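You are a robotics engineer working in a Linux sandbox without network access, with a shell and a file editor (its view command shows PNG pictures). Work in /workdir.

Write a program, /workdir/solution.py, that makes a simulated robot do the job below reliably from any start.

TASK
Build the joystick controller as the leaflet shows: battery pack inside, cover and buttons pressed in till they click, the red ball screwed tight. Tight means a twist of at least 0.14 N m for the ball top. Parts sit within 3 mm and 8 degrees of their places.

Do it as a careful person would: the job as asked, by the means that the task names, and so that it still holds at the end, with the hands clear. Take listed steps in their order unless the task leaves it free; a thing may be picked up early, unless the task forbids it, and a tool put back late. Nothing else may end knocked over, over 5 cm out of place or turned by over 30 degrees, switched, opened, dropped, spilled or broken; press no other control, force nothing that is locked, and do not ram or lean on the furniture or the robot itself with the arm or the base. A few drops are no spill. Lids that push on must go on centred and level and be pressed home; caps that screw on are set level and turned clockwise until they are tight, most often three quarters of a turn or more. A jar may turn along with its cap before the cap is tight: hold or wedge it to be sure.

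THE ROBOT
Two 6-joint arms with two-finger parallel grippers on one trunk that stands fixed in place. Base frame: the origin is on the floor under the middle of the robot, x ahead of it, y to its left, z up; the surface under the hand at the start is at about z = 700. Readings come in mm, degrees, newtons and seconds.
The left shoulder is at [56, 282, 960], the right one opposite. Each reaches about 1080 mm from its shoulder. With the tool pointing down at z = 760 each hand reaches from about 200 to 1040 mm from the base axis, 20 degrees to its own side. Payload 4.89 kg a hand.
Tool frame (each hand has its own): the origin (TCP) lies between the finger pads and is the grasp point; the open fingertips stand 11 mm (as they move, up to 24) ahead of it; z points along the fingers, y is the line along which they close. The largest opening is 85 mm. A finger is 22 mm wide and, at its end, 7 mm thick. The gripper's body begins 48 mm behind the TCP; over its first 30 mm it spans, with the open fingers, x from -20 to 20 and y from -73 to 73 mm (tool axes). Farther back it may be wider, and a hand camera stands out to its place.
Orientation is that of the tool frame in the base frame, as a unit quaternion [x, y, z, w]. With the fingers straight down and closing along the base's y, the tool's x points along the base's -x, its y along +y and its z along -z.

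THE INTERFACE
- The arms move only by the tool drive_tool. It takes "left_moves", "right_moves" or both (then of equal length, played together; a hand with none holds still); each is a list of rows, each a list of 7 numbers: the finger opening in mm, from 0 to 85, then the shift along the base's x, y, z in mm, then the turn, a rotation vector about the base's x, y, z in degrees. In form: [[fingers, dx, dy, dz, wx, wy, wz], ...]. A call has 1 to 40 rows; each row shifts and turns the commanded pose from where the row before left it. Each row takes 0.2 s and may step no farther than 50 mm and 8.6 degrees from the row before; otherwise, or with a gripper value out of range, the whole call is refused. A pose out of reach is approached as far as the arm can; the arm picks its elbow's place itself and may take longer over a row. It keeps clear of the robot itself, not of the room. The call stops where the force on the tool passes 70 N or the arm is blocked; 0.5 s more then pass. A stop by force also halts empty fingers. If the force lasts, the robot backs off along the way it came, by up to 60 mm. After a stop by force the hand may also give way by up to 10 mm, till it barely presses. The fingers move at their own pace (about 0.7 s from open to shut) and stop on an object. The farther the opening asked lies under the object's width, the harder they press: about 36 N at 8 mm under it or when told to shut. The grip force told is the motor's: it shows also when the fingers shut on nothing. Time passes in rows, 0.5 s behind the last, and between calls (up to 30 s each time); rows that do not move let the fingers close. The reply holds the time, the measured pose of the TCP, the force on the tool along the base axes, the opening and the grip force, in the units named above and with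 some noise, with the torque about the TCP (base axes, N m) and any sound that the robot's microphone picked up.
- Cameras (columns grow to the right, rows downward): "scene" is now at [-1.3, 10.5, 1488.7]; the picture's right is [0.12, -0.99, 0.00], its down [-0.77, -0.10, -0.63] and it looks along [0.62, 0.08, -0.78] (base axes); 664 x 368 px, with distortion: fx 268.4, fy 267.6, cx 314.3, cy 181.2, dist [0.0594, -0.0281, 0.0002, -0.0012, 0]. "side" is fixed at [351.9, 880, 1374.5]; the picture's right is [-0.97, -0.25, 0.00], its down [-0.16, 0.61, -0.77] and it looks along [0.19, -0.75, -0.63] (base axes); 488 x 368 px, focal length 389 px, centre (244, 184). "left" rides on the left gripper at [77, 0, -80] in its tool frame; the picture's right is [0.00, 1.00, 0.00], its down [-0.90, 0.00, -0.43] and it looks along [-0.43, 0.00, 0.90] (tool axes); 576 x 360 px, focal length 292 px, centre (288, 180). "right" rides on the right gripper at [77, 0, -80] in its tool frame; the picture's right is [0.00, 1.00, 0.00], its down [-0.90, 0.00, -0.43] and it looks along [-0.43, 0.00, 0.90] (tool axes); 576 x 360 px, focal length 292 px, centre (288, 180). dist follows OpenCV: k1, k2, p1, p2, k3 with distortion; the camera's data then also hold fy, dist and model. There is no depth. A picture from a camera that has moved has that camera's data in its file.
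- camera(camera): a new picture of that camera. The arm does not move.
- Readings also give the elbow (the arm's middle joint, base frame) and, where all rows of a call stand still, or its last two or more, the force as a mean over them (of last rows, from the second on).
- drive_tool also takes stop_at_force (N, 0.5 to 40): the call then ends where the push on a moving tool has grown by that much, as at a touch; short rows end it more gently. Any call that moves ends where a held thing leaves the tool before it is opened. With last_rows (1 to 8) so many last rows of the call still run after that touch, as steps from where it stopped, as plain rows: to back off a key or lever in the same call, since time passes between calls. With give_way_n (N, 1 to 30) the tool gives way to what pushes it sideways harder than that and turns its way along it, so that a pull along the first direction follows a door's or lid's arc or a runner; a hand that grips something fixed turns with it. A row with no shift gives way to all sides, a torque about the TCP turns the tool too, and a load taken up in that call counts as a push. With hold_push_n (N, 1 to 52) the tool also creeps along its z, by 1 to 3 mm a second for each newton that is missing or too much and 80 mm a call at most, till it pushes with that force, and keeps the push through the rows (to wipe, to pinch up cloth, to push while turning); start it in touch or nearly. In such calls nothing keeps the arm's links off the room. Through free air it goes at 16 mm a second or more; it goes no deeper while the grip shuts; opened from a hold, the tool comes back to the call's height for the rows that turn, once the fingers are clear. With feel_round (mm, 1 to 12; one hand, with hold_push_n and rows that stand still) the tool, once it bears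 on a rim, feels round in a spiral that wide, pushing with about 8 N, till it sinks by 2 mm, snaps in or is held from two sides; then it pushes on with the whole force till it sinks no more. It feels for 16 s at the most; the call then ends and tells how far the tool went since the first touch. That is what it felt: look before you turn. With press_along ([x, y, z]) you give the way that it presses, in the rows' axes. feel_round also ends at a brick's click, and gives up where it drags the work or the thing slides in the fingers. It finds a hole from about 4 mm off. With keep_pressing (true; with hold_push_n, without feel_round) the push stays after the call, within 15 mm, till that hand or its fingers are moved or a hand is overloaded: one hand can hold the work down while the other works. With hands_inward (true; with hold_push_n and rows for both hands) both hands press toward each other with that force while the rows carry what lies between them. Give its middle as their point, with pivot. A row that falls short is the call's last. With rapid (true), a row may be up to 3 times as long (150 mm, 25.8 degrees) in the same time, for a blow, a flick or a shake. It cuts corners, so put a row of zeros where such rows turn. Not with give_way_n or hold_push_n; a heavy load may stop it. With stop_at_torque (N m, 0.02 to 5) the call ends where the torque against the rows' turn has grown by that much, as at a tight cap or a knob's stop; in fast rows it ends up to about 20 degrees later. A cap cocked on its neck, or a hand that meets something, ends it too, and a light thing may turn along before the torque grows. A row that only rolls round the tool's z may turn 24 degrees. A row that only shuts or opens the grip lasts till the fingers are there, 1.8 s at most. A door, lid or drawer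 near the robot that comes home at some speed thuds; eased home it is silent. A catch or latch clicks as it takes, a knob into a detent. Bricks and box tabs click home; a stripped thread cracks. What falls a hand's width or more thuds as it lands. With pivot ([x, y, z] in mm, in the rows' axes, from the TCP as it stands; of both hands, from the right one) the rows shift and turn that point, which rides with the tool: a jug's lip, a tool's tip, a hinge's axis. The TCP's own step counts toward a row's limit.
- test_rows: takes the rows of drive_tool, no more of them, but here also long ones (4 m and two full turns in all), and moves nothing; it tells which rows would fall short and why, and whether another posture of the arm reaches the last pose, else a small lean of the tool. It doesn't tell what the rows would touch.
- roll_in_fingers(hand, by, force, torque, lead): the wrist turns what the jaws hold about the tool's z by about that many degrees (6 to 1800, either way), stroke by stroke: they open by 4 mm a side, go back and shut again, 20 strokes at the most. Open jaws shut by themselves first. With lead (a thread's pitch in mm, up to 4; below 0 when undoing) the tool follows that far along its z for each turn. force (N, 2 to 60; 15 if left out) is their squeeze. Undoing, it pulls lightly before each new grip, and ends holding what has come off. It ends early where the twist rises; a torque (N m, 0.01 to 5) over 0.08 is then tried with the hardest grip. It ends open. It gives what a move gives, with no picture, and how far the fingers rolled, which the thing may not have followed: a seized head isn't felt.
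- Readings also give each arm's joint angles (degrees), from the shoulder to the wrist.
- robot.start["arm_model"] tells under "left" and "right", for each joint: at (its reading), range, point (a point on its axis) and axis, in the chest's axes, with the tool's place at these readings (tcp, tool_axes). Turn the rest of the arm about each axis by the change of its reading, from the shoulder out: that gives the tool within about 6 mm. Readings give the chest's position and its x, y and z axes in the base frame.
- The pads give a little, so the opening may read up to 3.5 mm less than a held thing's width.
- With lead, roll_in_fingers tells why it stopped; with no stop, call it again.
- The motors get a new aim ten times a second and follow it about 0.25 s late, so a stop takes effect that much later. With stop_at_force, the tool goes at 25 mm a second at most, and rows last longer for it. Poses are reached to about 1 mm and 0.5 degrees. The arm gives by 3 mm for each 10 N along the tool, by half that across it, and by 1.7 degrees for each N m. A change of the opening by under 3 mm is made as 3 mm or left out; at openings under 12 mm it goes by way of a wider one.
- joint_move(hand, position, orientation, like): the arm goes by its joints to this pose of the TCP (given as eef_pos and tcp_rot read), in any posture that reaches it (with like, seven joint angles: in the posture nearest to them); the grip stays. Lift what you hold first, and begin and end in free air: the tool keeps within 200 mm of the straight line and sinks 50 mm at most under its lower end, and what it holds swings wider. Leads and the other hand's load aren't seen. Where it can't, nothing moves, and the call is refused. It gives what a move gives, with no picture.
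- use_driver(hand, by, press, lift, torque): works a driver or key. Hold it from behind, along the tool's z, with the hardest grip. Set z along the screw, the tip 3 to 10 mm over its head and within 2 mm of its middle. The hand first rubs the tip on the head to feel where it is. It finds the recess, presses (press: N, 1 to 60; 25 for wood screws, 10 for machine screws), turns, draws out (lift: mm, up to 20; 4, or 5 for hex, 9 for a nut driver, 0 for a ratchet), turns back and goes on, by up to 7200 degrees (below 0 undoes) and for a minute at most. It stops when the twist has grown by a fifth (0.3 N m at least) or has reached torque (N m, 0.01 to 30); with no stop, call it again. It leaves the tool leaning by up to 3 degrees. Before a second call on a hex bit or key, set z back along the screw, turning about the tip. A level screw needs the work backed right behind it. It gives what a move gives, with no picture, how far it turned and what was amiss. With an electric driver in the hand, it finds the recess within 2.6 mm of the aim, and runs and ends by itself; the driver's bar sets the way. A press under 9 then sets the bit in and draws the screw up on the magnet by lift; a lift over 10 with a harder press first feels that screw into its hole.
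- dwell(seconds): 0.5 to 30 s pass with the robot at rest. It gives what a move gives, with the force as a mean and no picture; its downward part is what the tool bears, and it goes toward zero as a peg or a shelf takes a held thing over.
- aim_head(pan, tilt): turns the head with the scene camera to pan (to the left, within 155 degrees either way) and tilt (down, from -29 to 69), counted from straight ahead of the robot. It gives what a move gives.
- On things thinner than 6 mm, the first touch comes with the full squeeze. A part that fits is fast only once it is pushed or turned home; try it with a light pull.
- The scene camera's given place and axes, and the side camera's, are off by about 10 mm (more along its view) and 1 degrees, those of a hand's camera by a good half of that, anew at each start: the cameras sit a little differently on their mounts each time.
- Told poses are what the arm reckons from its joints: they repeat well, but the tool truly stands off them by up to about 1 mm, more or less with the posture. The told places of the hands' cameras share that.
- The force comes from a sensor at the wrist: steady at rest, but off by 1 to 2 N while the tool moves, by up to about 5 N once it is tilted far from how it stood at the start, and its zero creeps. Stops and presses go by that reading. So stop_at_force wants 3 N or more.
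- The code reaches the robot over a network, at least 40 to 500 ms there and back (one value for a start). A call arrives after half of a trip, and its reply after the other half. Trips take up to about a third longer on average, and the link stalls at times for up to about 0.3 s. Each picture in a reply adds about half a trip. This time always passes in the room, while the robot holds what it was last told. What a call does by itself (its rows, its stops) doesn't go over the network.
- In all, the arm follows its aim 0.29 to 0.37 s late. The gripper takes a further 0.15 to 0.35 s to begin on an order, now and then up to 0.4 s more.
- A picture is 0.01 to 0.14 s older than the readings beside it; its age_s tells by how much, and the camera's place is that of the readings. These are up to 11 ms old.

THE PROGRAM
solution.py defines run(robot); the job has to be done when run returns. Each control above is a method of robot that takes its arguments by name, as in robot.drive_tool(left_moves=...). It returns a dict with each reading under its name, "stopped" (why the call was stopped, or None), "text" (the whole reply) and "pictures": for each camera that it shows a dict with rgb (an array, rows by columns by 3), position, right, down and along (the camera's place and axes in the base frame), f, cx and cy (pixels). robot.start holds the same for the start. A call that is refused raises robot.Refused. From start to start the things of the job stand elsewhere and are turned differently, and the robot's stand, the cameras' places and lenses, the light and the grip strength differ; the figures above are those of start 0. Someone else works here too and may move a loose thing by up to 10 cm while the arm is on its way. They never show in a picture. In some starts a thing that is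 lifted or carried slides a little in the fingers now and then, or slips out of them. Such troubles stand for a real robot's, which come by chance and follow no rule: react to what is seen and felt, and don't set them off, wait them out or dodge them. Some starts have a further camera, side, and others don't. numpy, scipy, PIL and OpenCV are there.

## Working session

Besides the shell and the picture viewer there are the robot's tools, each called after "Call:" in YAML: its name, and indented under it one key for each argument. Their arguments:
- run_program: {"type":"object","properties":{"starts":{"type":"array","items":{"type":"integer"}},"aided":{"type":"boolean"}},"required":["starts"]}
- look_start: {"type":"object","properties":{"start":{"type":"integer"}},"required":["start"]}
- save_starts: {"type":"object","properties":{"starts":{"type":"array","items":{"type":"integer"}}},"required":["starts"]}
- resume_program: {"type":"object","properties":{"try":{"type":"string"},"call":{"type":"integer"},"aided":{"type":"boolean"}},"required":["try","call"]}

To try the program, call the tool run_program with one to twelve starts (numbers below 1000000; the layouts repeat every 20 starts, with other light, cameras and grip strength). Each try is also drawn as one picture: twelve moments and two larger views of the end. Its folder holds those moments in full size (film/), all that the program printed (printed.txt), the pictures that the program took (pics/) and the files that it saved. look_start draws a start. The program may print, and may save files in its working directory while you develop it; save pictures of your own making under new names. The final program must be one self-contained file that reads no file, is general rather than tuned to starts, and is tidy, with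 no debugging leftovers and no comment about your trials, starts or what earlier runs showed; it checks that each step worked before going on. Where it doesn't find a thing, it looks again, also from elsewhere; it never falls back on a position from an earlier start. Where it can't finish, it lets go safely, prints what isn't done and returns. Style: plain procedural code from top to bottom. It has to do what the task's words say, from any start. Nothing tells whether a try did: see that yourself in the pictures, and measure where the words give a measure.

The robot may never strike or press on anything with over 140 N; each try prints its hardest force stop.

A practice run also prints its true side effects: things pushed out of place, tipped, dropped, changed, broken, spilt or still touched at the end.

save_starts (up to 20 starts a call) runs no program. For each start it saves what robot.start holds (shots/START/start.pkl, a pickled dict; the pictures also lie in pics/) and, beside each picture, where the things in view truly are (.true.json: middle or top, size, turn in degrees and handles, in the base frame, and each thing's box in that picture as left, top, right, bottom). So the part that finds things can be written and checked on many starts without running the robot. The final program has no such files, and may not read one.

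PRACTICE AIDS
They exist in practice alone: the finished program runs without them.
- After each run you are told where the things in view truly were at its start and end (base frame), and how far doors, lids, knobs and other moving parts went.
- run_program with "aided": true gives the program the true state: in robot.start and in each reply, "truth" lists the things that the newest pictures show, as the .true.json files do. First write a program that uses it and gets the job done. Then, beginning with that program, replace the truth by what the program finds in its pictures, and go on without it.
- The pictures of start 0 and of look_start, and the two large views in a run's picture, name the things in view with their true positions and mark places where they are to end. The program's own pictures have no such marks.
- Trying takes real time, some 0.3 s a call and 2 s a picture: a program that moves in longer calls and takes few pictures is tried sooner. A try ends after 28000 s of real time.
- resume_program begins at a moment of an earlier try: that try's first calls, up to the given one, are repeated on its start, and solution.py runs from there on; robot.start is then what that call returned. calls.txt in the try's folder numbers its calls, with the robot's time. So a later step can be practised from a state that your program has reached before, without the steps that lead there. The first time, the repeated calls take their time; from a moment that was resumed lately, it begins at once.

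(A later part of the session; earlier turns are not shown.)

```bash
cd /workdir && cat src/1_model.py src/2_*.py
```

```text
"""Builds the joystick controller of the leaflet. Lengths are in mm, angles in degrees, forces in N."""
import cv2
import numpy as np
from scipy.spatial.transform import Rotation

UP = np.array([0.0, 0.0, 1.0])
TOOL_DOWN = np.diag([-1.0, 1.0, -1.0])
CAMERA_AT = np.array([77.0, 0.0, -80.0])
CAMERA_AXES = np.array([[0.0, -0.903, -0.4297], [1.0, 0.0, 0.0], [0.0, -0.4297, 0.903]])
PAD_HALF_WIDTH = 11.0
ARM_BASE = (60.0, 420.0)
ARM_REACH = 890.0
SHARED_MIDDLE = np.array([620.0, 0.0])  # the middle and half width of the table that both hands reach
SHARED_HALF = 280.0
SIDE = {"left": 1.0, "right": -1.0}
FARTHEST_LEAN = 63.0
FARTHEST_SWING = 97.0

TABLE_Z = 700.0
TABLE_TINT = np.array([0.39, 0.0, -0.42])
TRAY_FLOOR = 5.0
RAIL_TOP = 13.0

# How well a part's shape and colour have to suit a picture, on a scale up to about 1.
SURE = 0.8
LIKELY = 0.6
POSSIBLE = 0.45

# The peak twists (N m) at which a last stroke on the ball ends; the lower ones serve a grip that slips.
TWISTS = (0.45, 0.3, 0.2)

# The case's frame lies in the middle of its panel: x away from the player, y to the left.
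CASE_HEIGHT = 53.0
CASE_HALF = (95.0, 135.0)
WELL = (68.0, 70.0)
WELL_HALF = (15.8, 29.8)
SHAFT = (-25.0, 78.0)
SHAFT_HEIGHT = 43.0
DIAL_RADIUS = 45.35
HOLES = {
    "white": (68.0, -45.0, 11.85), "pink": (68.0, -95.0, 11.85),
    "red": (2.0, -12.0, 14.75), "yellow": (12.0, -56.0, 14.75), "green": (2.0, -100.0, 14.75),
    "blue": (-52.0, -12.0, 14.75), "orange": (-42.0, -56.0, 14.75), "teal": (-52.0, -100.0, 14.75),
}

# A solid is ("box", middle, half sizes), ("drum", middle, (radius, bore, half height))
# or ("ball", middle, (radius, 0, height of the middle over its flat foot)).
CASE_SOLIDS = [("box", (0, 0, -CASE_HEIGHT / 2), CASE_HALF + (CASE_HEIGHT / 2,)),
               ("drum", SHAFT + (SHAFT_HEIGHT / 2,), (4.5, 0, SHAFT_HEIGHT / 2))]

# The parts in the leaflet's order. A part's frame lies in the middle of its foot, z up; the fingers close along y.
#   solids, height  its shape
#   rests           the turns about y at which it can lie
#   period          the turn about z after which it looks the same (0: any turn)
#   colour          the ranges of its hue, its saturation and its brightness against the table
#   clear           the share of its edges that a good picture shows
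#   hand            the hand that fits it
#   grip            the width between the fingers, the height gripped and the height of the fingertips
#   fallen_grip     the same for a part that has fallen over, where it differs
#   seat            its foot's place in the case's frame
#   entry           its foot's height over the panel where it meets the case
#   sink, within    how far the hand leads it in from there, and the depth that shows that it has gone in
#   ending          what fastens it
BIG_BUTTON = dict(
    solids=[("drum", (0, 0, 10.7), (14.0, 0, 10.7)), ("drum", (0, 0, 23.5), (16.8, 0, 2.1)),
            ("drum", (0, 0, 28.1), (11.9, 0, 2.5))],
    height=32.0, rests=(0, 83, 180), period=0, clear=0.75,
    hand="right", grip=(34.0, 21.0, 14.0), entry=0.0, sink=9.0, within=5.0, ending="click")
SMALL_BUTTON = dict(
    BIG_BUTTON, grip=(28.0, 21.0, 14.0),
    solids=[("drum", (0, 0, 10.7), (10.9, 0, 10.7)), ("drum", (0, 0, 23.5), (13.8, 0, 2.1)),
            ("drum", (0, 0, 28.1), (9.1, 0, 2.5))])
PARTS = {
    "battery": dict(
        solids=[("box", (0, 0, 12.0), (14.7, 28.5, 11.7))],
        height=24.0, rests=(0, 90), period=180, colour=((-150, -110), (0.6, 9), (-0.7, 9)), clear=0.88,
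        hand="left", grip=(58.0, 12.0, 9.0), seat=WELL + (-30.0,), entry=0.0, sink=7.0, within=3.5, ending="push"),
    "cover": dict(
        solids=[("box", (0, 0, 2.0), (15.0, 29.0, 2.0)), ("box", (0, 0, 5.0), (20.8, 34.9, 1.0)),
                ("box", (0, 0, 11.5), (5.1, 19.6, 5.5))],
        height=18.0, rests=(0, 143, 180), period=180, colour=((-180, 180), (0, 0.2), (-0.45, 0.2)), clear=0.75,
        hand="left", grip=(40.0, 12.0, 7.5), fallen_grip=(70.0, 5.0, -4.0),
        seat=WELL + (-4.0,), entry=0.0, sink=4.0, within=1.5, ending="click"),
    "white": dict(SMALL_BUTTON, colour=((-180, 180), (0, 0.16), (0.3, 9))),
    "pink": dict(SMALL_BUTTON, colour=((-6, 38), (0.38, 0.8), (0.3, 9))),
    "red": dict(BIG_BUTTON, colour=((-22, 10), (0.95, 9), (-0.6, 9))),
    "yellow": dict(BIG_BUTTON, colour=((-98, -75), (0.8, 9), (0.1, 9))),
    "green": dict(BIG_BUTTON, colour=((-155, -115), (0.6, 9), (-0.7, 9))),
    "blue": dict(BIG_BUTTON, colour=((105, 155), (0.45, 9), (-0.5, 9))),
    "orange": dict(BIG_BUTTON, colour=((-75, -40), (1.0, 9), (0.3, 9))),
    "teal": dict(BIG_BUTTON, colour=((170, 205), (0.6, 9), (-0.7, 9))),
    "sleeve": dict(
        solids=[("drum", (0, 0, 16.45), (7.0, 4.7, 16.45))],
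        height=33.0, rests=(0, 90), period=0, colour=((-180, 180), (0, 0.25), (0.1, 9)), clear=0.92,
        hand="left", grip=(14.0, 22.0, 13.0), seat=SHAFT + (0.0,), entry=SHAFT_HEIGHT, sink=39.0, within=20.0,
        ending=None),
    "washer": dict(
        solids=[("drum", (0, 0, 1.25), (20.0, 7.6, 1.25))],
        height=2.5, rests=(0,), period=0, colour=((-180, 180), (0, 0.24), (-1.15, -0.45)), clear=0.9,
        hand="left", grip=(40.0, 1.2, -5.5), seat=SHAFT + (0.0,), entry=SHAFT_HEIGHT, sink=33.0, within=16.0,
        ending=None),
    "ball": dict(
        solids=[("ball", (0, 0, 14.5), (17.4, 0, 14.5))],
        height=32.0, rests=(0,), period=0, colour=((-22, 10), (1.1, 9), (-0.7, 9)), clear=0.95,
        hand="left", grip=(35.0, 14.5, 4.0), seat=SHAFT + (33.0,), entry=SHAFT_HEIGHT, sink=6.0, within=1.5,
        ending="screw"),
}
for button, hole in HOLES.items():
    PARTS[button]["seat"] = hole[:2] + (-22.0,)


# ---------------------------------------------------------------- poses and pictures

def turn(vector):
    return Rotation.from_rotvec(np.asarray(vector, float), degrees=True).as_matrix()


def turn_vector(matrix):
    return Rotation.from_matrix(matrix).as_rotvec(degrees=True)


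def pose(place, axes=None):
    result = np.eye(4)
    result[:3, 3] = place
    if axes is not None:
        result[:3, :3] = axes
    return result


def apply(frame, points):
    return np.asarray(points, float) @ frame[:3, :3].T + frame[:3, 3]


def inverse(frame):
    return pose(-frame[:3, :3].T @ frame[:3, 3], frame[:3, :3].T)


def nudged(frame, change):
    """The pose shifted by change[:3] and turned about its own origin by change[3:]."""
    return pose(frame[:3, 3] + change[:3], turn(change[3:]) @ frame[:3, :3])


def unit(vectors):
    return vectors / (np.linalg.norm(vectors, axis=-1, keepdims=True) + 1e-9)


def heading(vector):
    return np.degrees(np.arctan2(vector[1], vector[0]))


def wrapped(angle, period=360.0):
    return (angle + period / 2) % period - period / 2


def tool_axes(yaw=0.0, pitch=0.0):
    """Fingers down, then swung away from the camera's side by pitch and turned by yaw."""
    return turn([0, 0, yaw]) @ turn([0, -pitch, 0]) @ TOOL_DOWN


def fingertip(opening):
    """How far the fingertips stand ahead of the TCP; the fingers swing on 57.5 mm links."""
    return np.sqrt(57.5 ** 2 - (opening / 2 - 5.5) ** 2) - 33.0


def project(view, points):
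    local = (np.asarray(points, float) - view["pose"][:3, 3]) @ view["pose"][:3, :3]
    flat = local[..., :2] / np.maximum(local[..., 2:], 1.0)
    r2 = np.minimum((flat ** 2).sum(-1, keepdims=True), 2.5)
    return flat * (1 + view["k"][0] * r2 + view["k"][1] * r2 ** 2) * view["f"] + view["centre"]


def on_plane(view, pixels, z):
    """Where the rays through these pixels meet the level z."""
    bent = (np.asarray(pixels, float) - view["centre"]) / view["f"]
    flat = bent
    for _ in range(4):
        r2 = np.minimum((flat ** 2).sum(-1, keepdims=True), 2.5)
        flat = bent / (1 + view["k"][0] * r2 + view["k"][1] * r2 ** 2)
    rays = np.concatenate([flat, np.ones_like(flat[..., :1])], -1) @ view["pose"][:3, :3].T
    eye = view["pose"][:3, 3]
    return eye + rays * (z - eye[2]) / np.minimum(rays[..., 2:], -0.02)


def in_picture(view, pixels, margin=3):
    size = np.array(view["rgb"].shape[1::-1])
    return ((pixels > margin) & (pixels < size - margin)).all(-1)


def sample(image, pixels, mode=cv2.INTER_LINEAR):
    grid = np.clip(pixels - 0.5, -1e4, 1e4).astype(np.float32)
    return cv2.remap(image, grid[..., 0], grid[..., 1], mode, borderMode=cv2.BORDER_REPLICATE)


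def make_view(taken, tool=None, opening=None, mount=None):
    """A picture with its camera's pose; a hand camera's pose follows from the tool's and the mount."""
    rgb = taken["rgb"].astype(np.float32)
    view = {"rgb": cv2.GaussianBlur(rgb, (0, 0), 0.6), "tool": tool, "opening": opening,
            "f": np.array([taken["f"], taken.get("fy", taken["f"])]),
            "centre": np.array([taken["cx"], taken["cy"]]),
            "k": np.array(taken.get("dist", [0.0, 0.0]))[:2]}
    if tool is None:
        axes = np.array([taken["right"], taken["down"], taken["along"]]).T
        view["pose"] = pose(taken["position"], axes)
    else:
        view["pose"] = tool @ mount
    return view


# ---------------------------------------------------------------- solids and their edges

def inside(solids, points, margin=0.0):
    hit = np.zeros(points.shape[:-1], bool)
    for kind, middle, size in solids:
        offset = points - middle
        if kind == "box":
            hit |= (np.abs(offset) < np.add(size, margin)).all(-1)
        elif kind == "drum":
            radius = np.hypot(offset[..., 0], offset[..., 1])
            hit |= (radius < size[0] + margin) & (radius >= size[1] - abs(margin) * (size[1] == 0) - margin) \
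                & (np.abs(offset[..., 2]) < size[2] + margin)
        else:
            hit |= (np.linalg.norm(offset, axis=-1) < size[0] + margin) & (offset[..., 2] > -size[2] - margin)
    return hit


def circle(middle, radius, spacing=2.0):
    """Points of a level circle and the directions along it, anticlockwise."""
    angles = np.linspace(0, 2 * np.pi, max(12, int(2 * np.pi * radius / spacing)), endpoint=False)
    cos, sin, zero = np.cos(angles), np.sin(angles), np.zeros_like(angles)
    return middle + radius * np.stack([cos, sin, zero], -1), np.stack([-sin, cos, zero], -1)


def segment(start, end, spacing=2.0):
    start, end = np.asarray(start, float), np.asarray(end, float)
    count = max(1, int(np.linalg.norm(end - start) / spacing))
    shares = (np.arange(count)[:, None] + 1.0) / (count + 1)
    return start + shares * (end - start), np.tile(unit(end - start), (count, 1))


def rectangle(middle, half, spacing=2.0):
    corners = np.array(middle) + np.array([[1, 1, 0], [-1, 1, 0], [-1, -1, 0], [1, -1, 0]]) * [half[0], half[1], 0]
    return joined([segment(corners[i - 1], corners[i], spacing) for i in range(4)])


def joined(lines):
    return np.vstack([line[0] for line in lines]), np.vstack([line[1] for line in lines])


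def gripper_solids(opening):
    """The two fingers with their links and the gripper's body, in the tool frame."""
    tip = fingertip(opening)
    solids = [("box", (0, 0, -85), (24, 66, 38))]
    for side in (-1, 1):
        solids.append(("box", (0, side * (opening / 2 + 4), tip - 19), (PAD_HALF_WIDTH, 4, 19)))
        solids.append(("box", (0, side * (opening / 2 + 10), tip - 25), (8, 5, 16)))
        solids.append(("box", (0, side * (opening / 4 + 29), tip - 57), (19, opening / 4 + 14, 19)))
    return solids


def hidden_by(view, points, frame, solids, margin=0.0):
    """Which points these solids, standing at frame, hide from the camera."""
    local = apply(inverse(frame), points)
    eye = apply(inverse(frame), view["pose"][:3, 3])
    hit = np.zeros(len(points), bool)
    ways = unit(eye - local)
    for solid in solids:
        reach = np.linalg.norm(solid[2]) + 1
        nearest = ((np.asarray(solid[1]) - local) * ways).sum(-1)
        close = np.linalg.norm(local + ways * nearest[:, None] - solid[1], axis=-1) < reach + margin
        if close.any():
            steps = nearest[close, None] + np.linspace(-reach, reach, 40)
            along = local[close, None] + ways[close, None] * steps[..., None]
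            hit[close] |= (inside([solid], along, margin) & (steps > 0.5)).any(-1)
    return hit


def in_sight(view, points, covers=()):
    """Which points show in the picture, past the fingers and the covers: (frame, solids) pairs."""
    seen = in_picture(view, project(view, points))
    if view["tool"] is not None:
        covers = list(covers) + [(view["tool"], gripper_solids(view["opening"]))]
    for frame, solids in covers:
        seen[seen] = ~hidden_by(view, points[seen], frame, solids, 1.0)
    return seen


def seek_edges(view, points, ways, reach, ridge=False):
    """Searches across each line for its edge, or for a bright ridge.

    Returns the pixels found, the directions searched and a weight for each find."""
    pixels = project(view, points)
    along = unit(project(view, points + 0.2 * ways) - pixels)
    across = np.stack([-along[:, 1], along[:, 0]], -1)
    steps = np.arange(-reach - 2.5, reach + 2.51, 0.5)
    line = pixels[:, None] + across[:, None] * steps[:, None]
    profile = sum(sample(view["rgb"], line + side * along[:, None], cv2.INTER_CUBIC) for side in (-1, 0, 1)) / 3
    if ridge:
        bright = profile[..., :2].mean(-1)
        strength = bright[:, 4:-4] - (bright[:, :-8] + bright[:, 8:]) / 2
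    else:
        strength = np.linalg.norm(profile[:, 5:-3] - profile[:, 3:-5], axis=-1)
    steps = steps[4:-4]
    before, here, after = strength[:, :-2], strength[:, 1:-1], strength[:, 2:]
    peaks = np.where((here >= before) & (here > after), here, 0) * np.exp(-0.5 * (steps[1:-1] / (reach + 0.5)) ** 2)
    rows, best = np.arange(len(points)), peaks.argmax(1)
    before, here, after = before[rows, best], here[rows, best], after[rows, best]
    shift = np.clip(0.25 * (before - after) / np.minimum(before - 2 * here + after, -1e-6), -0.25, 0.25)
    weight = np.clip((peaks[rows, best] - 2.5) / 10, 0, 1)
    return pixels + across * (steps[1:-1][best] + shift)[:, None], across, weight


def solve(misfit, doubt, start, softness):
    """Robust Gauss-Newton steps on misfit(x), in pixels, with x held near zero within doubt."""
    x = np.array(start, float)
    base = misfit(x)
    slopes = np.stack([(misfit(x + step) - base) / 0.01 for step in 0.01 * np.eye(len(x))], -1)
    stiffness = np.diag(1.0 / np.asarray(doubt, float) ** 2)
    change = np.zeros(len(x))
    for _ in range(6):
        errors = base + slopes @ change
        weights = 1 / (1 + (errors / softness) ** 2)
        change -= np.linalg.solve(slopes.T @ (weights[:, None] * slopes) + stiffness,
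                                  slopes.T @ (weights * errors) + stiffness @ (x + change))
    return x + change
```

```bash
cd /workdir && cat src/3_case.py src/4_parts.py
```

```text
# ---------------------------------------------------------------- seeing the case

def panel_pattern(x, y):
    """How bright and how purple the panel looks at these places of its own frame."""
    panel = (np.abs(x) < CASE_HALF[0]) & (np.abs(y) < CASE_HALF[1])
    gaps = (np.abs(x - WELL[0]) < WELL_HALF[0]) & (np.abs(y - WELL[1]) < WELL_HALF[1])
    for hole_x, hole_y, radius in HOLES.values():
        gaps |= np.hypot(x - hole_x, y - hole_y) < radius
    return (panel & ~gaps).astype(np.float32), panel & gaps


def purple_map(rgb):
    """From 0 to 1: how far a pixel is bluer than the warm wood around and still about as red."""
    tints = np.log((rgb + 6) / (rgb[..., 1:2] + 6))
    lit = np.clip((rgb.max(-1) - 22) / 16, 0, 1)
    wood = (tints[..., 0] > 0.15) & (tints[..., 2] < -0.2) & (lit == 1)
    tints -= np.median(tints[wood], axis=0) if wood.mean() > 0.02 else TABLE_TINT
    red, blue = np.clip((tints[..., 0] + 0.3) / 0.15, 0, 1), np.clip((tints[..., 2] - 0.2) / 0.2, 0, 1)
    return (red * blue * lit).astype(np.float32)


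def rough_case(view, around, reach, panel_z):
    """The case's pose from its purple panel, and how well the pattern fits (up to 1)."""
    cell, half = 3.0, 60
    steps = np.arange(-reach - half * cell, reach + half * cell + 1, cell)
    x, y = np.meshgrid(around[0] + steps, around[1] + steps, indexing="ij")
    pixels = project(view, np.stack([x, y, np.full_like(x, panel_z)], -1))
    shown = in_picture(view, pixels)
    if view["tool"] is not None:
        shown &= sample(open_view_mask(view), pixels) > 0.5
    bright = sample(view["rgb"].max(-1), pixels).astype(np.uint8)
    no_hole = np.clip((bright / (cv2.medianBlur(bright, 21) + 1.0) - 0.6) / 0.2, 0, 1)
    seen = ((2 * sample(purple_map(view["rgb"]), pixels) * no_hole - 1) * shown).astype(np.float32)
    u, v = np.meshgrid(*[np.arange(-half, half + 1) * cell] * 2, indexing="ij")
    best = (-1.0, None)
    for yaw in np.arange(-180.0, 180.0, 4.0):
        cos, sin = np.cos(np.radians(yaw)), np.sin(np.radians(yaw))
        own_x, own_y = u * cos + v * sin, v * cos - u * sin
        panel, gaps = panel_pattern(own_x, own_y)
        border = (np.abs(own_x) < CASE_HALF[0] + 14) & (np.abs(own_y) < CASE_HALF[1] + 14) & (panel == 0)
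        pattern = (panel - 2.0 * border - 1.0 * gaps).astype(np.float32)
        scores = cv2.matchTemplate(seen, pattern / np.abs(pattern).sum(), cv2.TM_CCORR)
        i, j = np.unravel_index(scores.argmax(), scores.shape)
        if scores[i, j] > best[0]:
            best = (float(scores[i, j]), pose([x[i + half, 0], y[0, j + half], panel_z], turn([0, 0, yaw])))
    return best[1], best[0]


def painted(view, frame, solids, margin=0.0):
    """A mask of the pixels that these solids cover."""
    mask = np.zeros(view["rgb"].shape[:2], np.uint8)
    for solid in solids:
        points = apply(frame, hull_points(solid, margin))
        depths = (points - view["pose"][:3, 3]) @ view["pose"][:3, 2]
        if depths.max() > 5:
            points += np.maximum(5 - depths, 0)[:, None] * view["pose"][:3, 2]
            corners = np.clip((project(view, points) - 0.5) * 8, -3e4, 3e4).astype(np.int32)
            cv2.fillConvexPoly(mask, cv2.convexHull(corners), 1, shift=3)
    return mask.astype(bool)


def hull_points(solid, margin=0.0):
    """Points whose convex hull is the solid."""
    kind, middle, size = solid
    if kind == "box":
        signs = np.array([[i, j, k] for i in (-1, 1) for j in (-1, 1) for k in (-1, 1)])
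        return middle + signs * np.add(size, margin)
    if kind == "drum":
        levels = [(z, size[0] + margin) for z in (-size[2] - margin, size[2] + margin)]
    else:
        radius = size[0] + margin
        levels = [(z, np.sqrt(max(radius ** 2 - z ** 2, 1.0))) for z in np.linspace(-size[2], radius, 11)]
    return np.vstack([circle(middle + z * UP, radius, radius / 3.5)[0] for z, radius in levels])


def open_view_mask(view):
    """1 where a hand camera sees past its own fingers, else 0."""
    if "open" not in view:
        view["open"] = 1 - painted(view, view["tool"], gripper_solids(view["opening"]), 1.5).astype(np.float32)
    return view["open"]


def case_lines(filled):
    """The panel's edges and its dial, in its own frame; filled names the openings that are taken."""
    edges = [rectangle((0, 0, 0), CASE_HALF, 5.0)]
    edges += [circle(np.array([x, y, 0]), radius) for name, (x, y, radius) in HOLES.items() if name not in filled]
    if "cover" not in filled:
        edges.append(rectangle(WELL + (0,), WELL_HALF))
    return [(joined(edges), False), (circle(np.array(SHAFT + (0,)), DIAL_RADIUS), True)]


def fit_case(views, case, doubt, reaches, filled=(), covers=(), mount=None, mount_doubt=None):
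    """Fits the case's place and turn to the pictures; with a mount, fits the camera's mount as well.

    Returns the case's pose, the mount and the share of the panel's lines that lie on their edges."""
    def posed(x):
        if mount is not None:
            for view in views:
                view["pose"] = view["tool"] @ nudged(mount, x[4:])
        return nudged(case, np.r_[x[:3], 0, 0, x[3]])

    def misfit(x):
        frame = posed(x)
        return np.concatenate([((project(view, apply(frame, points)) - found) * across).sum(-1) * weight
                               for view, points, found, across, weight in finds])

    x = np.zeros(4 if mount is None else 10)
    for reach in reaches:
        frame, finds = posed(x), []
        shaft = [(frame, CASE_SOLIDS[1:])]
        for view in views:
            for (points, ways), ridge in case_lines(filled):
                seen = in_sight(view, apply(frame, points), list(covers) + shaft)
                if seen.any():
                    placed = apply(frame, points[seen]), ways[seen] @ frame[:3, :3].T
                    finds.append((view, points[seen]) + seek_edges(view, *placed, reach, ridge))
        if not finds:
            return case, mount, 0.0
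        x = solve(misfit, doubt if mount is None else np.r_[doubt, mount_doubt], x, 0.25 * reach)
    weights = np.concatenate([find[4] for find in finds])
    share = np.sum((np.abs(misfit(x)) < 0.8 * weights) & (weights > 0.1)) / max(len(weights), 60)
    return posed(x), None if mount is None else nudged(mount, x[4:]), share


def table_colour(views, case):
    """The logarithm of the colour that a camera gives the table in front of the case, tinted as it is out of glare."""
    x, y = np.meshgrid(np.arange(-160.0, -110.0, 4.0), np.arange(-130.0, 130.0, 4.0))
    points = apply(case, np.stack([x.ravel(), y.ravel(), np.full(x.size, -CASE_HEIGHT)], -1))
    colours = np.vstack([sample(view["rgb"], project(view, points)[None])[0][in_sight(view, points)] for view in views])
    logs = np.log(colours + 4)
    paleness = logs[:, 2] - logs[:, 0]
    matt = np.median(logs[paleness <= np.percentile(paleness, 70)], axis=0)
    return matt - matt[0] + np.median(logs[:, 0])


# ---------------------------------------------------------------- seeing the parts

def solid_lines(solid, eye, spacing):
    """The edges of a solid and its outline as seen from eye, all in the solid's frame."""
    kind, middle, size = solid
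    middle = np.array(middle, float)
    if kind == "box":
        lines = [rectangle(middle + side * size[2] * UP, size, spacing) for side in (-1, 1)]
        for i in (-1, 1):
            for j in (-1, 1):
                corner = middle + [i * size[0], j * size[1], 0]
                lines.append(segment(corner - size[2] * UP, corner + size[2] * UP, spacing))
        return joined(lines)
    if kind == "drum":
        lines = [circle(middle + side * size[2] * UP, radius, spacing)
                 for side in (-1, 1) for radius in size[:2] if radius]
        distance = np.hypot(*(eye - middle)[:2])
        if distance > size[0] + 1 and size[2] > 2.5:
            for side in (-1, 1):
                angle = np.radians(heading(eye - middle)) + side * np.arccos(size[0] / distance)
                edge = middle + size[0] * np.array([np.cos(angle), np.sin(angle), 0])
                lines.append(segment(edge - size[2] * UP, edge + size[2] * UP, spacing))
        return joined(lines)
    sine = size[0] / np.linalg.norm(eye - middle)
    axes = Rotation.align_vectors([unit(eye - middle)], [UP])[0].as_matrix()
    points, ways = circle(size[0] * sine * UP, size[0] * np.sqrt(1 - sine ** 2), spacing)
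    points, ways = points @ axes.T, ways @ axes.T
    keep = points[:, 2] > -size[2]
    return middle + points[keep], ways[keep]


def part_lines(view, solids, frame, covers=(), spacing=1.5):
    """The points of a part's edges that show in the view, and the directions along them, in its frame."""
    eye = apply(inverse(frame), view["pose"][:3, 3])
    points, ways = joined([solid_lines(solid, eye, spacing) for solid in solids])
    placed = apply(frame, points)
    seen = in_sight(view, placed, covers) & ~hidden_by(view, placed, frame, solids, -0.25)
    return points[seen], ways[seen]


def fit_part(views, solids, frame, doubt, reaches, covers=()):
    """Fits a part's pose to its edges. Returns the pose and the share of its lines that lie on edges."""
    def misfit(x):
        posed = nudged(frame, x)
        return np.concatenate([((project(view, apply(posed, points)) - found) * across).sum(-1) * weight
                               for view, points, found, across, weight in finds])

    x = np.zeros(6)
    for reach in reaches:
        posed, finds = nudged(frame, x), []
        for view in views:
            points, ways = part_lines(view, solids, posed, covers)
            if len(points):
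                finds.append((view, points) + seek_edges(view, apply(posed, points), ways @ posed[:3, :3].T, reach))
        if not finds:
            return frame, 0.0
        x = solve(misfit, doubt, x, 0.3 * reach)
    weights = np.concatenate([find[4] for find in finds])
    return nudged(frame, x), np.sum(weights * (np.abs(misfit(x)) < weights)) / max(len(weights), 30)


def shades(rgb, table):
    """Hue, saturation and brightness of colours, balanced on the table's."""
    logs = np.log(np.maximum(rgb, 0) + 4)
    balanced = logs - table + TABLE_TINT
    red, blue = balanced[..., 0] - balanced[..., 1], balanced[..., 2] - balanced[..., 1]
    return np.degrees(np.arctan2(blue, red)), np.hypot(red, blue), logs.max(-1) - table[0]


def likeness(name, hue, saturation, brightness, hue_ramp=12.0):
    """From 0 to 1: how well these shades suit the part."""
    hues, saturations, brightnesses = PARTS[name]["colour"]
    misses = [(np.abs(wrapped(hue - np.mean(hues))) - np.ptp(hues) / 2) / hue_ramp,
              np.maximum((saturations[0] - saturation) / (0.08 + 0.4 * saturations[0]),
                         (saturation - saturations[1]) / 0.15),
              np.maximum(brightnesses[0] - brightness, brightness - brightnesses[1]) / 0.5]
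    return np.prod([np.clip(1 - miss, 0, 1) for miss in misses], axis=0).astype(np.float32)


def hull(name):
    return np.vstack([hull_points(solid) for solid in PARTS[name]["solids"]])


def middle_of(name, frame):
    return apply(frame, hull(name)[:, 2].max() / 2 * UP)


def lowest(name, frame):
    return apply(frame, hull(name))[:, 2].min()


def resting(name, place, floor, rest=0.0, yaw=0.0):
    """The pose of a part that rests on the level floor with its middle over place."""
    frame = pose((0, 0, 0), turn([0, 0, yaw]) @ turn([0, rest, 0]))
    foot = np.r_[np.asarray(place[:2]) - middle_of(name, frame)[:2], floor - (rest > 0) * lowest(name, frame)]
    return pose(foot, frame[:3, :3])


def yaw_period(name, rest):
    """The turn about the vertical after which the part looks the same in this rest (0: any turn)."""
    return PARTS[name]["period"] if rest % 180 == 0 else 180 if rest == 90 else 360


def upright(frame):
    return frame[2, 2] > np.cos(np.radians(25))


def nearest_rest(name, frame):
    return min(PARTS[name]["rests"], key=lambda rest: abs(rest - np.degrees(np.arccos(np.clip(frame[2, 2], -1, 1)))))


def over_case(case, point, margin=0.0):
    return bool((np.abs(apply(inverse(case), point)[:2]) < np.add(CASE_HALF, margin)).all())


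def in_the_open(case, point):
    """Whether the point lies over the bare table in front of the case and the trays."""
    return apply(inverse(case), point)[0] < -CASE_HALF[0] - 90


def before_leaflet(case, point):
    """Whether a hand at this point stays clear of the leaflet behind the case."""
    ahead, aside, _ = apply(inverse(case), point)
    return ahead < CASE_HALF[0] + (55 if abs(aside) < 2 * CASE_HALF[1] else 70)


def colour_fill(view, name, frame, covers=()):
    """From 0 to 1: how well the colour within the part's outline at this pose suits it."""
    whole = painted(view, frame, PARTS[name]["solids"], -0.5)
    inner = whole & (open_view_mask(view) > 0)
    for cover in covers:
        inner &= ~painted(view, *cover)
    shown = in_picture(view, project(view, apply(frame, hull(name)))).mean()
    if shown * inner.sum() < (0.2 if covers else 0.55) * max(whole.sum(), 60):
        return 0.0
    colours = view["rgb"][inner]
    suits = likeness(name, *shades(colours, view["table"]))
    best = colours[suits >= np.percentile(suits, 85 if name == "sleeve" else 55)]
    return float(likeness(name, *shades(np.median(best, axis=0), view["table"]), hue_ramp=1.0))


def colour_match(view, name, frame):
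    """From 0 to 1: how well the part's colour fills its outline at this pose and ends there."""
    solids, fill = PARTS[name]["solids"], colour_fill(view, name, frame)
    around = painted(view, frame, solids, 6.0) & ~painted(view, frame, solids, 1.5) & (open_view_mask(view) > 0)
    if not fill or not around.any():
        return 0.0
    colours = view["rgb"][around]
    spill = likeness(name, *shades(colours, view["table"])) * (colours.min(-1) < 235)
    return max(fill - spill.mean(), 0.0) / max(fill, 0.3)


def best_shift(view, name, frame, suits, reach):
    """The part's pose, slid along its floor to where edges and colour suit it best, and a score."""
    solids = PARTS[name]["solids"]
    points, ways = part_lines(view, solids, frame, spacing=4.0 if name != "sleeve" else 2.0)
    if len(points) < 10:
        return frame, 0.0
    points, ways = apply(frame, points), ways @ frame[:3, :3].T
    pixels = project(view, points)
    along = unit(project(view, points + 0.2 * ways) - pixels)
    steps = np.linspace(-reach, reach, 17)
    shifts = np.stack(np.meshgrid(steps, steps), -1).reshape(-1, 1, 2)
    across = np.stack([-along[:, 1], along[:, 0]], -1) * 1.2
    contrast = sample(view["rgb"], pixels + shifts + across) - sample(view["rgb"], pixels + shifts - across)
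    edges = np.clip(np.linalg.norm(contrast, axis=-1) / 30, 0, 1).mean(1)
    inner = pixels.mean(0) + np.vstack([(pixels - pixels.mean(0)) * share for share in (0.45, 0.85)])
    fill = sample(suits, inner + shifts).mean(1)
    scores = edges * (0.25 + fill / (suits.max() + 0.01))
    middle = middle_of(name, frame)
    moved = on_plane(view, project(view, middle) + shifts[scores.argmax(), 0], middle[2])
    return nudged(frame, np.r_[moved - middle, 0, 0, 0]), scores.max()


def colour_seeds(view, name, suits, floor):
    """The pixels around which patches of the part's colour and size stand out, and its size in pixels."""
    size = np.ptp(hull(name), axis=0) * view["f"][0] / max(view["pose"][2, 3] - floor, 80.0)
    kernel = np.ones((int(1.4 * np.median(size)) | 1,) * 2, np.uint8)
    smooth = cv2.GaussianBlur(suits, (0, 0), 0.8)
    ground = cv2.morphologyEx(smooth, cv2.MORPH_OPEN, kernel)
    around = cv2.blur(suits, (3 * len(kernel),) * 2)
    response = cv2.GaussianBlur(smooth - ground, (0, 0), size[:2].mean() / 4) / (1 + 8 * around)
    peaks = (response >= cv2.dilate(response, np.ones((int(0.7 * np.median(size)) | 1,) * 2))) & (response > 0.01)
    return np.argwhere(peaks)[np.argsort(-response[peaks])][:, ::-1] + 0.5, size


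def spot(view, name, case, taken=(), fallen=False):
    """The likely poses of a part in one picture, as (quality, pose) pairs.

    taken lists places that belong to other parts; with fallen, it may lie on its side as well."""
    part, panel = PARTS[name], case[2, 3]
    suits = likeness(name, *shades(view["rgb"], view["table"])) * open_view_mask(view)
    seeds, size = colour_seeds(view, name, suits, panel - CASE_HEIGHT + 20)
    half_height = hull(name)[:, 2].max() / 2
    tried, results = 0, []
    for seed in seeds:
        floor = panel - CASE_HEIGHT
        if over_case(case, on_plane(view, seed, panel + half_height), -5.0):
            floor = panel
        elif not in_the_open(case, on_plane(view, seed, floor + half_height)):
            floor += TRAY_FLOOR
        place = on_plane(view, seed, floor + half_height)
        if tried == 10 or np.linalg.norm(place - view["pose"][:3, 3]) > 520 or not before_leaflet(case, place):
            continue
        tried += 1
        near = np.zeros_like(suits)
        cv2.circle(near, tuple(int(c) for c in seed), int(size.max()), 1.0, -1)
        for rest in part["rests"] if fallen else (0,):
            period = yaw_period(name, rest)
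            guesses = [best_shift(view, name, resting(name, place, floor, rest, yaw), suits * near, 0.45 * size.max())
                       for yaw in np.arange(0, max(period, 1), 15)]
            frame = max(guesses, key=lambda guess: guess[1])[0]
            doubt = (5, 5, 2.5, 0.01, 0.01, 8 if period else 0.01)
            frame, share = fit_part([view], part["solids"], frame, doubt, (5, 4, 3, 2))
            if share > 0.3 and all(np.linalg.norm((middle_of(name, frame) - other)[:2]) > 12 for other in taken):
                match = colour_match(view, name, frame)
                if match > 0.2:
                    results.append((share / part["clear"] * (0.6 + 0.4 * match), frame))
    return results
```

```bash
cd /workdir && cat src/5_motion.py
```

```text
# ---------------------------------------------------------------- moving and looking
# An arm is a dict: the robot, the hand's name, its last reply, what it was last told, what is known of its
# camera, its load (the held part's name, width and pose in the tool frame) and the work, which both arms share.

class GiveUp(Exception):
    """The job can't go on."""


def new_arm(robot, hand, work):
    arm = {"robot": robot, "hand": hand, "work": work, "reply": robot.start, "snaps": 0, "load": None,
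           "mount": pose(CAMERA_AT, CAMERA_AXES), "table": None, "panel": TABLE_Z + CASE_HEIGHT}
    arm["aim"], arm["opening"] = tool_pose(arm), min(reading(arm, "width"), 85.0)
    return arm


def reading(arm, name):
    return arm["reply"][arm["hand"] + "_" + name]


def tool_pose(arm):
    return pose(reading(arm, "eef_pos"), Rotation.from_quat(reading(arm, "tcp_rot")).as_matrix())


def command(arm, control, **arguments):
    """Calls one of the robot's controls, keeps the reply and counts the snaps heard."""
    arm["reply"] = getattr(arm["robot"], control)(**arguments)
    arm["snaps"] += any("heard" in line and "snap" in line for line in arm["reply"]["text"].splitlines())
    return arm["reply"]


def stopped_by(arm, words):
    return words in (arm["reply"]["stopped"] or "")


def lean_and_yaw(axes):
    """The tool's lean from straight down, as a rotation vector, with its yaw as the third number."""
    sideways = np.cross(-UP, axes[:, 2])
    lean = unit(sideways) * np.degrees(np.arctan2(np.linalg.norm(sideways), -axes[2, 2]))
    return lean + UP * heading(-(turn(-lean) @ axes)[:, 0])


def move(arm, goal=None, opening=None, step=45.0, swing=8.0, hold=0, **options):
    """Moves the tool straight to goal and holds still for some rows. Tells whether it got there."""
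    start = arm["aim"]
    goal = start if goal is None else goal
    arm["opening"] = float(np.clip(arm["opening"] if opening is None else opening, 0, 85))
    first, last = lean_and_yaw(start[:3, :3]), lean_and_yaw(goal[:3, :3])
    shift = goal[:3, 3] - start[:3, 3]
    turning = np.linalg.norm((last - first)[:2]) + abs(last - first)[2]
    count = int(np.ceil(max(np.linalg.norm(shift) / step, turning / swing, 1)))
    way = [turn(angles * [1, 1, 0]) @ turn(angles * UP) for angles in np.linspace(first, last, count + 1)]
    rows = [[arm["opening"], *map(float, shift / count), *map(float, turn_vector(after @ before.T))]
            for before, after in zip(way, way[1:])]
    rows += [[arm["opening"]] + [0.0] * 6] * hold
    for index in range(0, len(rows), 40):
        if command(arm, "drive_tool", **{arm["hand"] + "_moves": rows[index:index + 40]}, **options)["stopped"]:
            break
    tool = tool_pose(arm)
    off = np.linalg.norm(tool[:3, 3] - goal[:3, 3])
    askew = np.linalg.norm(turn_vector(tool[:3, :3] @ goal[:3, :3].T))
    there = bool(off < 3 and askew < 2 and not arm["reply"]["stopped"] and "hold_push_n" not in options)
    arm["aim"] = goal if there else tool
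    return there


def raised(frame, height):
    return pose(frame[:3, 3] + height * UP, frame[:3, :3])


def at_height(frame, z):
    return raised(frame, z - frame[2, 3])


def rise(arm, height, **options):
    """Goes straight up by this much, even if the last order lies deeper than the tool stands."""
    goal = raised(pose(tool_pose(arm)[:3, 3], arm["aim"][:3, :3]), height)
    for _ in range(3):
        if move(arm, goal, **options) or tool_pose(arm)[2, 3] > goal[2, 3] - 3:
            return


def settle(arm, goal, point=(0.0, 0.0, 0.0), **options):
    """Goes to goal and trims until this point of the tool frame is in its place."""
    if not move(arm, goal, hold=1, **options) and (arm["reply"]["stopped"] or not move(arm, goal, hold=1, **options)):
        return False
    for _ in range(4):
        error = apply(goal, point) - apply(tool_pose(arm), point)
        if np.linalg.norm(error[:2]) < 0.4:
            break
        if not move(arm, nudged(arm["aim"], np.r_[0.7 * error[:2], 0, 0, 0, 0]), hold=1):
            return False
    return True


def travel(arm, goal, opening=None):
    """Takes the empty hand to goal: up, across above everything on the case, and down."""
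    here = tool_pose(arm)
    level = arm["panel"] + SHAFT_HEIGHT + 75
    if here[2, 3] < level - 3 and np.linalg.norm((goal - here)[:2, 3]) > 5:
        rise(arm, level - here[2, 3])
    if goal[2, 3] < level - 3 and np.linalg.norm((goal - here)[:2, 3]) > 5:
        move(arm, at_height(goal, level), opening)
    return move(arm, goal, opening, hold=1) or move(arm, goal, opening, hold=1)


def reachable(arm, point):
    return np.hypot(point[0] - ARM_BASE[0], point[1] - SIDE[arm["hand"]] * ARM_BASE[1]) < ARM_REACH


def park(arm):
    travel(arm, pose((480.0, SIDE[arm["hand"]] * 520.0, 1000.0), TOOL_DOWN), 85.0)


def picture(arm):
    """A view from the hand's camera, once the arm has come to rest."""
    command(arm, "dwell", seconds=0.5)
    taken = arm["robot"].camera(camera=arm["hand"])["pictures"][arm["hand"]]
    view = make_view(taken, tool_pose(arm), reading(arm, "width"), arm["mount"])
    view["table"] = arm["table"]
    return view


def look_at(arm, point, distance, yaw=0.0, pitch=0.0, above=25.0):
    """A picture with the point this far from the camera and this far above the picture's middle."""
    axes = tool_axes(yaw, pitch)
    travel(arm, pose(point - axes @ (CAMERA_AT + CAMERA_AXES @ [0, -above, distance]), axes), 85.0)
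    return picture(arm)


def seat_pose(case, name, height=0.0):
    return case @ pose(PARTS[name]["seat"] + height * UP)


def built(work):
    """What stands on the case, as (pose, solids) pairs."""
    return [(seat_pose(work["case"], name), PARTS[name]["solids"]) for name in work["done"] if name != "battery"]


def places_for_case(arm):
    """Where to look for the case: where it was last seen, where the head camera sees it, then all over the table."""
    if arm["work"]["case"] is not None:
        yield arm["work"]["case"][:2, 3]
    for pan in (0, -20, 20):
        park(arm)
        command(arm, "aim_head", pan=pan, tilt=52)
        view = make_view(arm["robot"].camera(camera="scene")["pictures"]["scene"])
        case, score = rough_case(view, SHARED_MIDDLE, SHARED_HALF, arm["panel"])
        if score > 0.2:
            yield case[:2, 3]
    for x in (-0.3, 0.3):
        for y in (-0.5, 0.0, 0.5):
            yield SHARED_MIDDLE + SHARED_HALF * np.array([x, y])


def calibrate(arm):
    """Finds the case with the hand camera, and from five views of it how that camera sits on the hand."""
    work, side = arm["work"], SIDE[arm["hand"]]
    for place in places_for_case(arm):
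        for distance, reach in ((380, 160), (270, 60)):
            views = [look_at(arm, np.r_[place, arm["panel"]], distance)]
            case, score = rough_case(views[0], place, reach, arm["panel"])
            place = case[:2, 3]
            if score < 0.3:
                break
        if score < 0.3:
            continue
        work["case"] = case
        seen = fit_case(views, case, (10, 10, 10, 3), (12, 8, 5, 3, 2), work["done"], built(work))[0]
        case, mount = at_height(seen, arm["panel"]), raised(arm["mount"], seen[2, 3] - arm["panel"])
        views += [look_at(arm, case[:3, 3], far, side * yaw, pitch)
                  for yaw, pitch, far in ((50, 5, 250), (0, 22, 240), (-35, -12, 240), (-85, 5, 280))]
        case, mount, share = fit_case(views, case, (10, 10, 5, 3), (14, 10, 7, 5, 3, 2, 1.5), work["done"], built(work),
                                      mount, (8, 8, 10, 1, 1, 1))
        if share > 0.7:
            work["case"], arm["mount"], arm["panel"], arm["table"] = case, mount, case[2, 3], table_colour(views, case)
            return
    raise GiveUp("the %s camera can't make out the case" % arm["hand"])


def track_case(arm, view, covers=()):
    """Follows small shifts of the case in this picture. Tells whether it is still about where it was."""
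    work, load = arm["work"], arm["load"]
    covers = built(work) + list(covers)
    if load:
        covers.append((view["tool"] @ load["pose"], PARTS[load["name"]]["solids"]))
    for reaches in ((4, 3, 2, 1.5), (14, 10, 7, 4, 3, 2, 1.5)):
        case, _, share = fit_case([view], work["case"], (3, 3, 0.5, 1), reaches, work["done"], covers)
        if share > 0.65:
            work["case"] = at_height(case, arm["panel"])
            return True
    return False


def refind_case(arm):
    """Looks for the case anew from high above; the hand keeps what it holds."""
    work = arm["work"]
    for offset in ((0, 0), (-70, 80), (-70, -80), (60, 0)):
        rise(arm, max(arm["panel"] + 150 - tool_pose(arm)[2, 3], 0))
        move(arm, pose(work["case"][:3, 3] + [offset[0] - 20, offset[1], 220], TOOL_DOWN), step=30, hold=1)
        view = picture(arm)
        case, score = rough_case(view, work["case"][:2, 3], 130, arm["panel"])
        if score > 0.25:
            before, work["case"] = work["case"], case
            if track_case(arm, view):
                return
            work["case"] = before
    raise GiveUp("the case is no longer to be seen")
```

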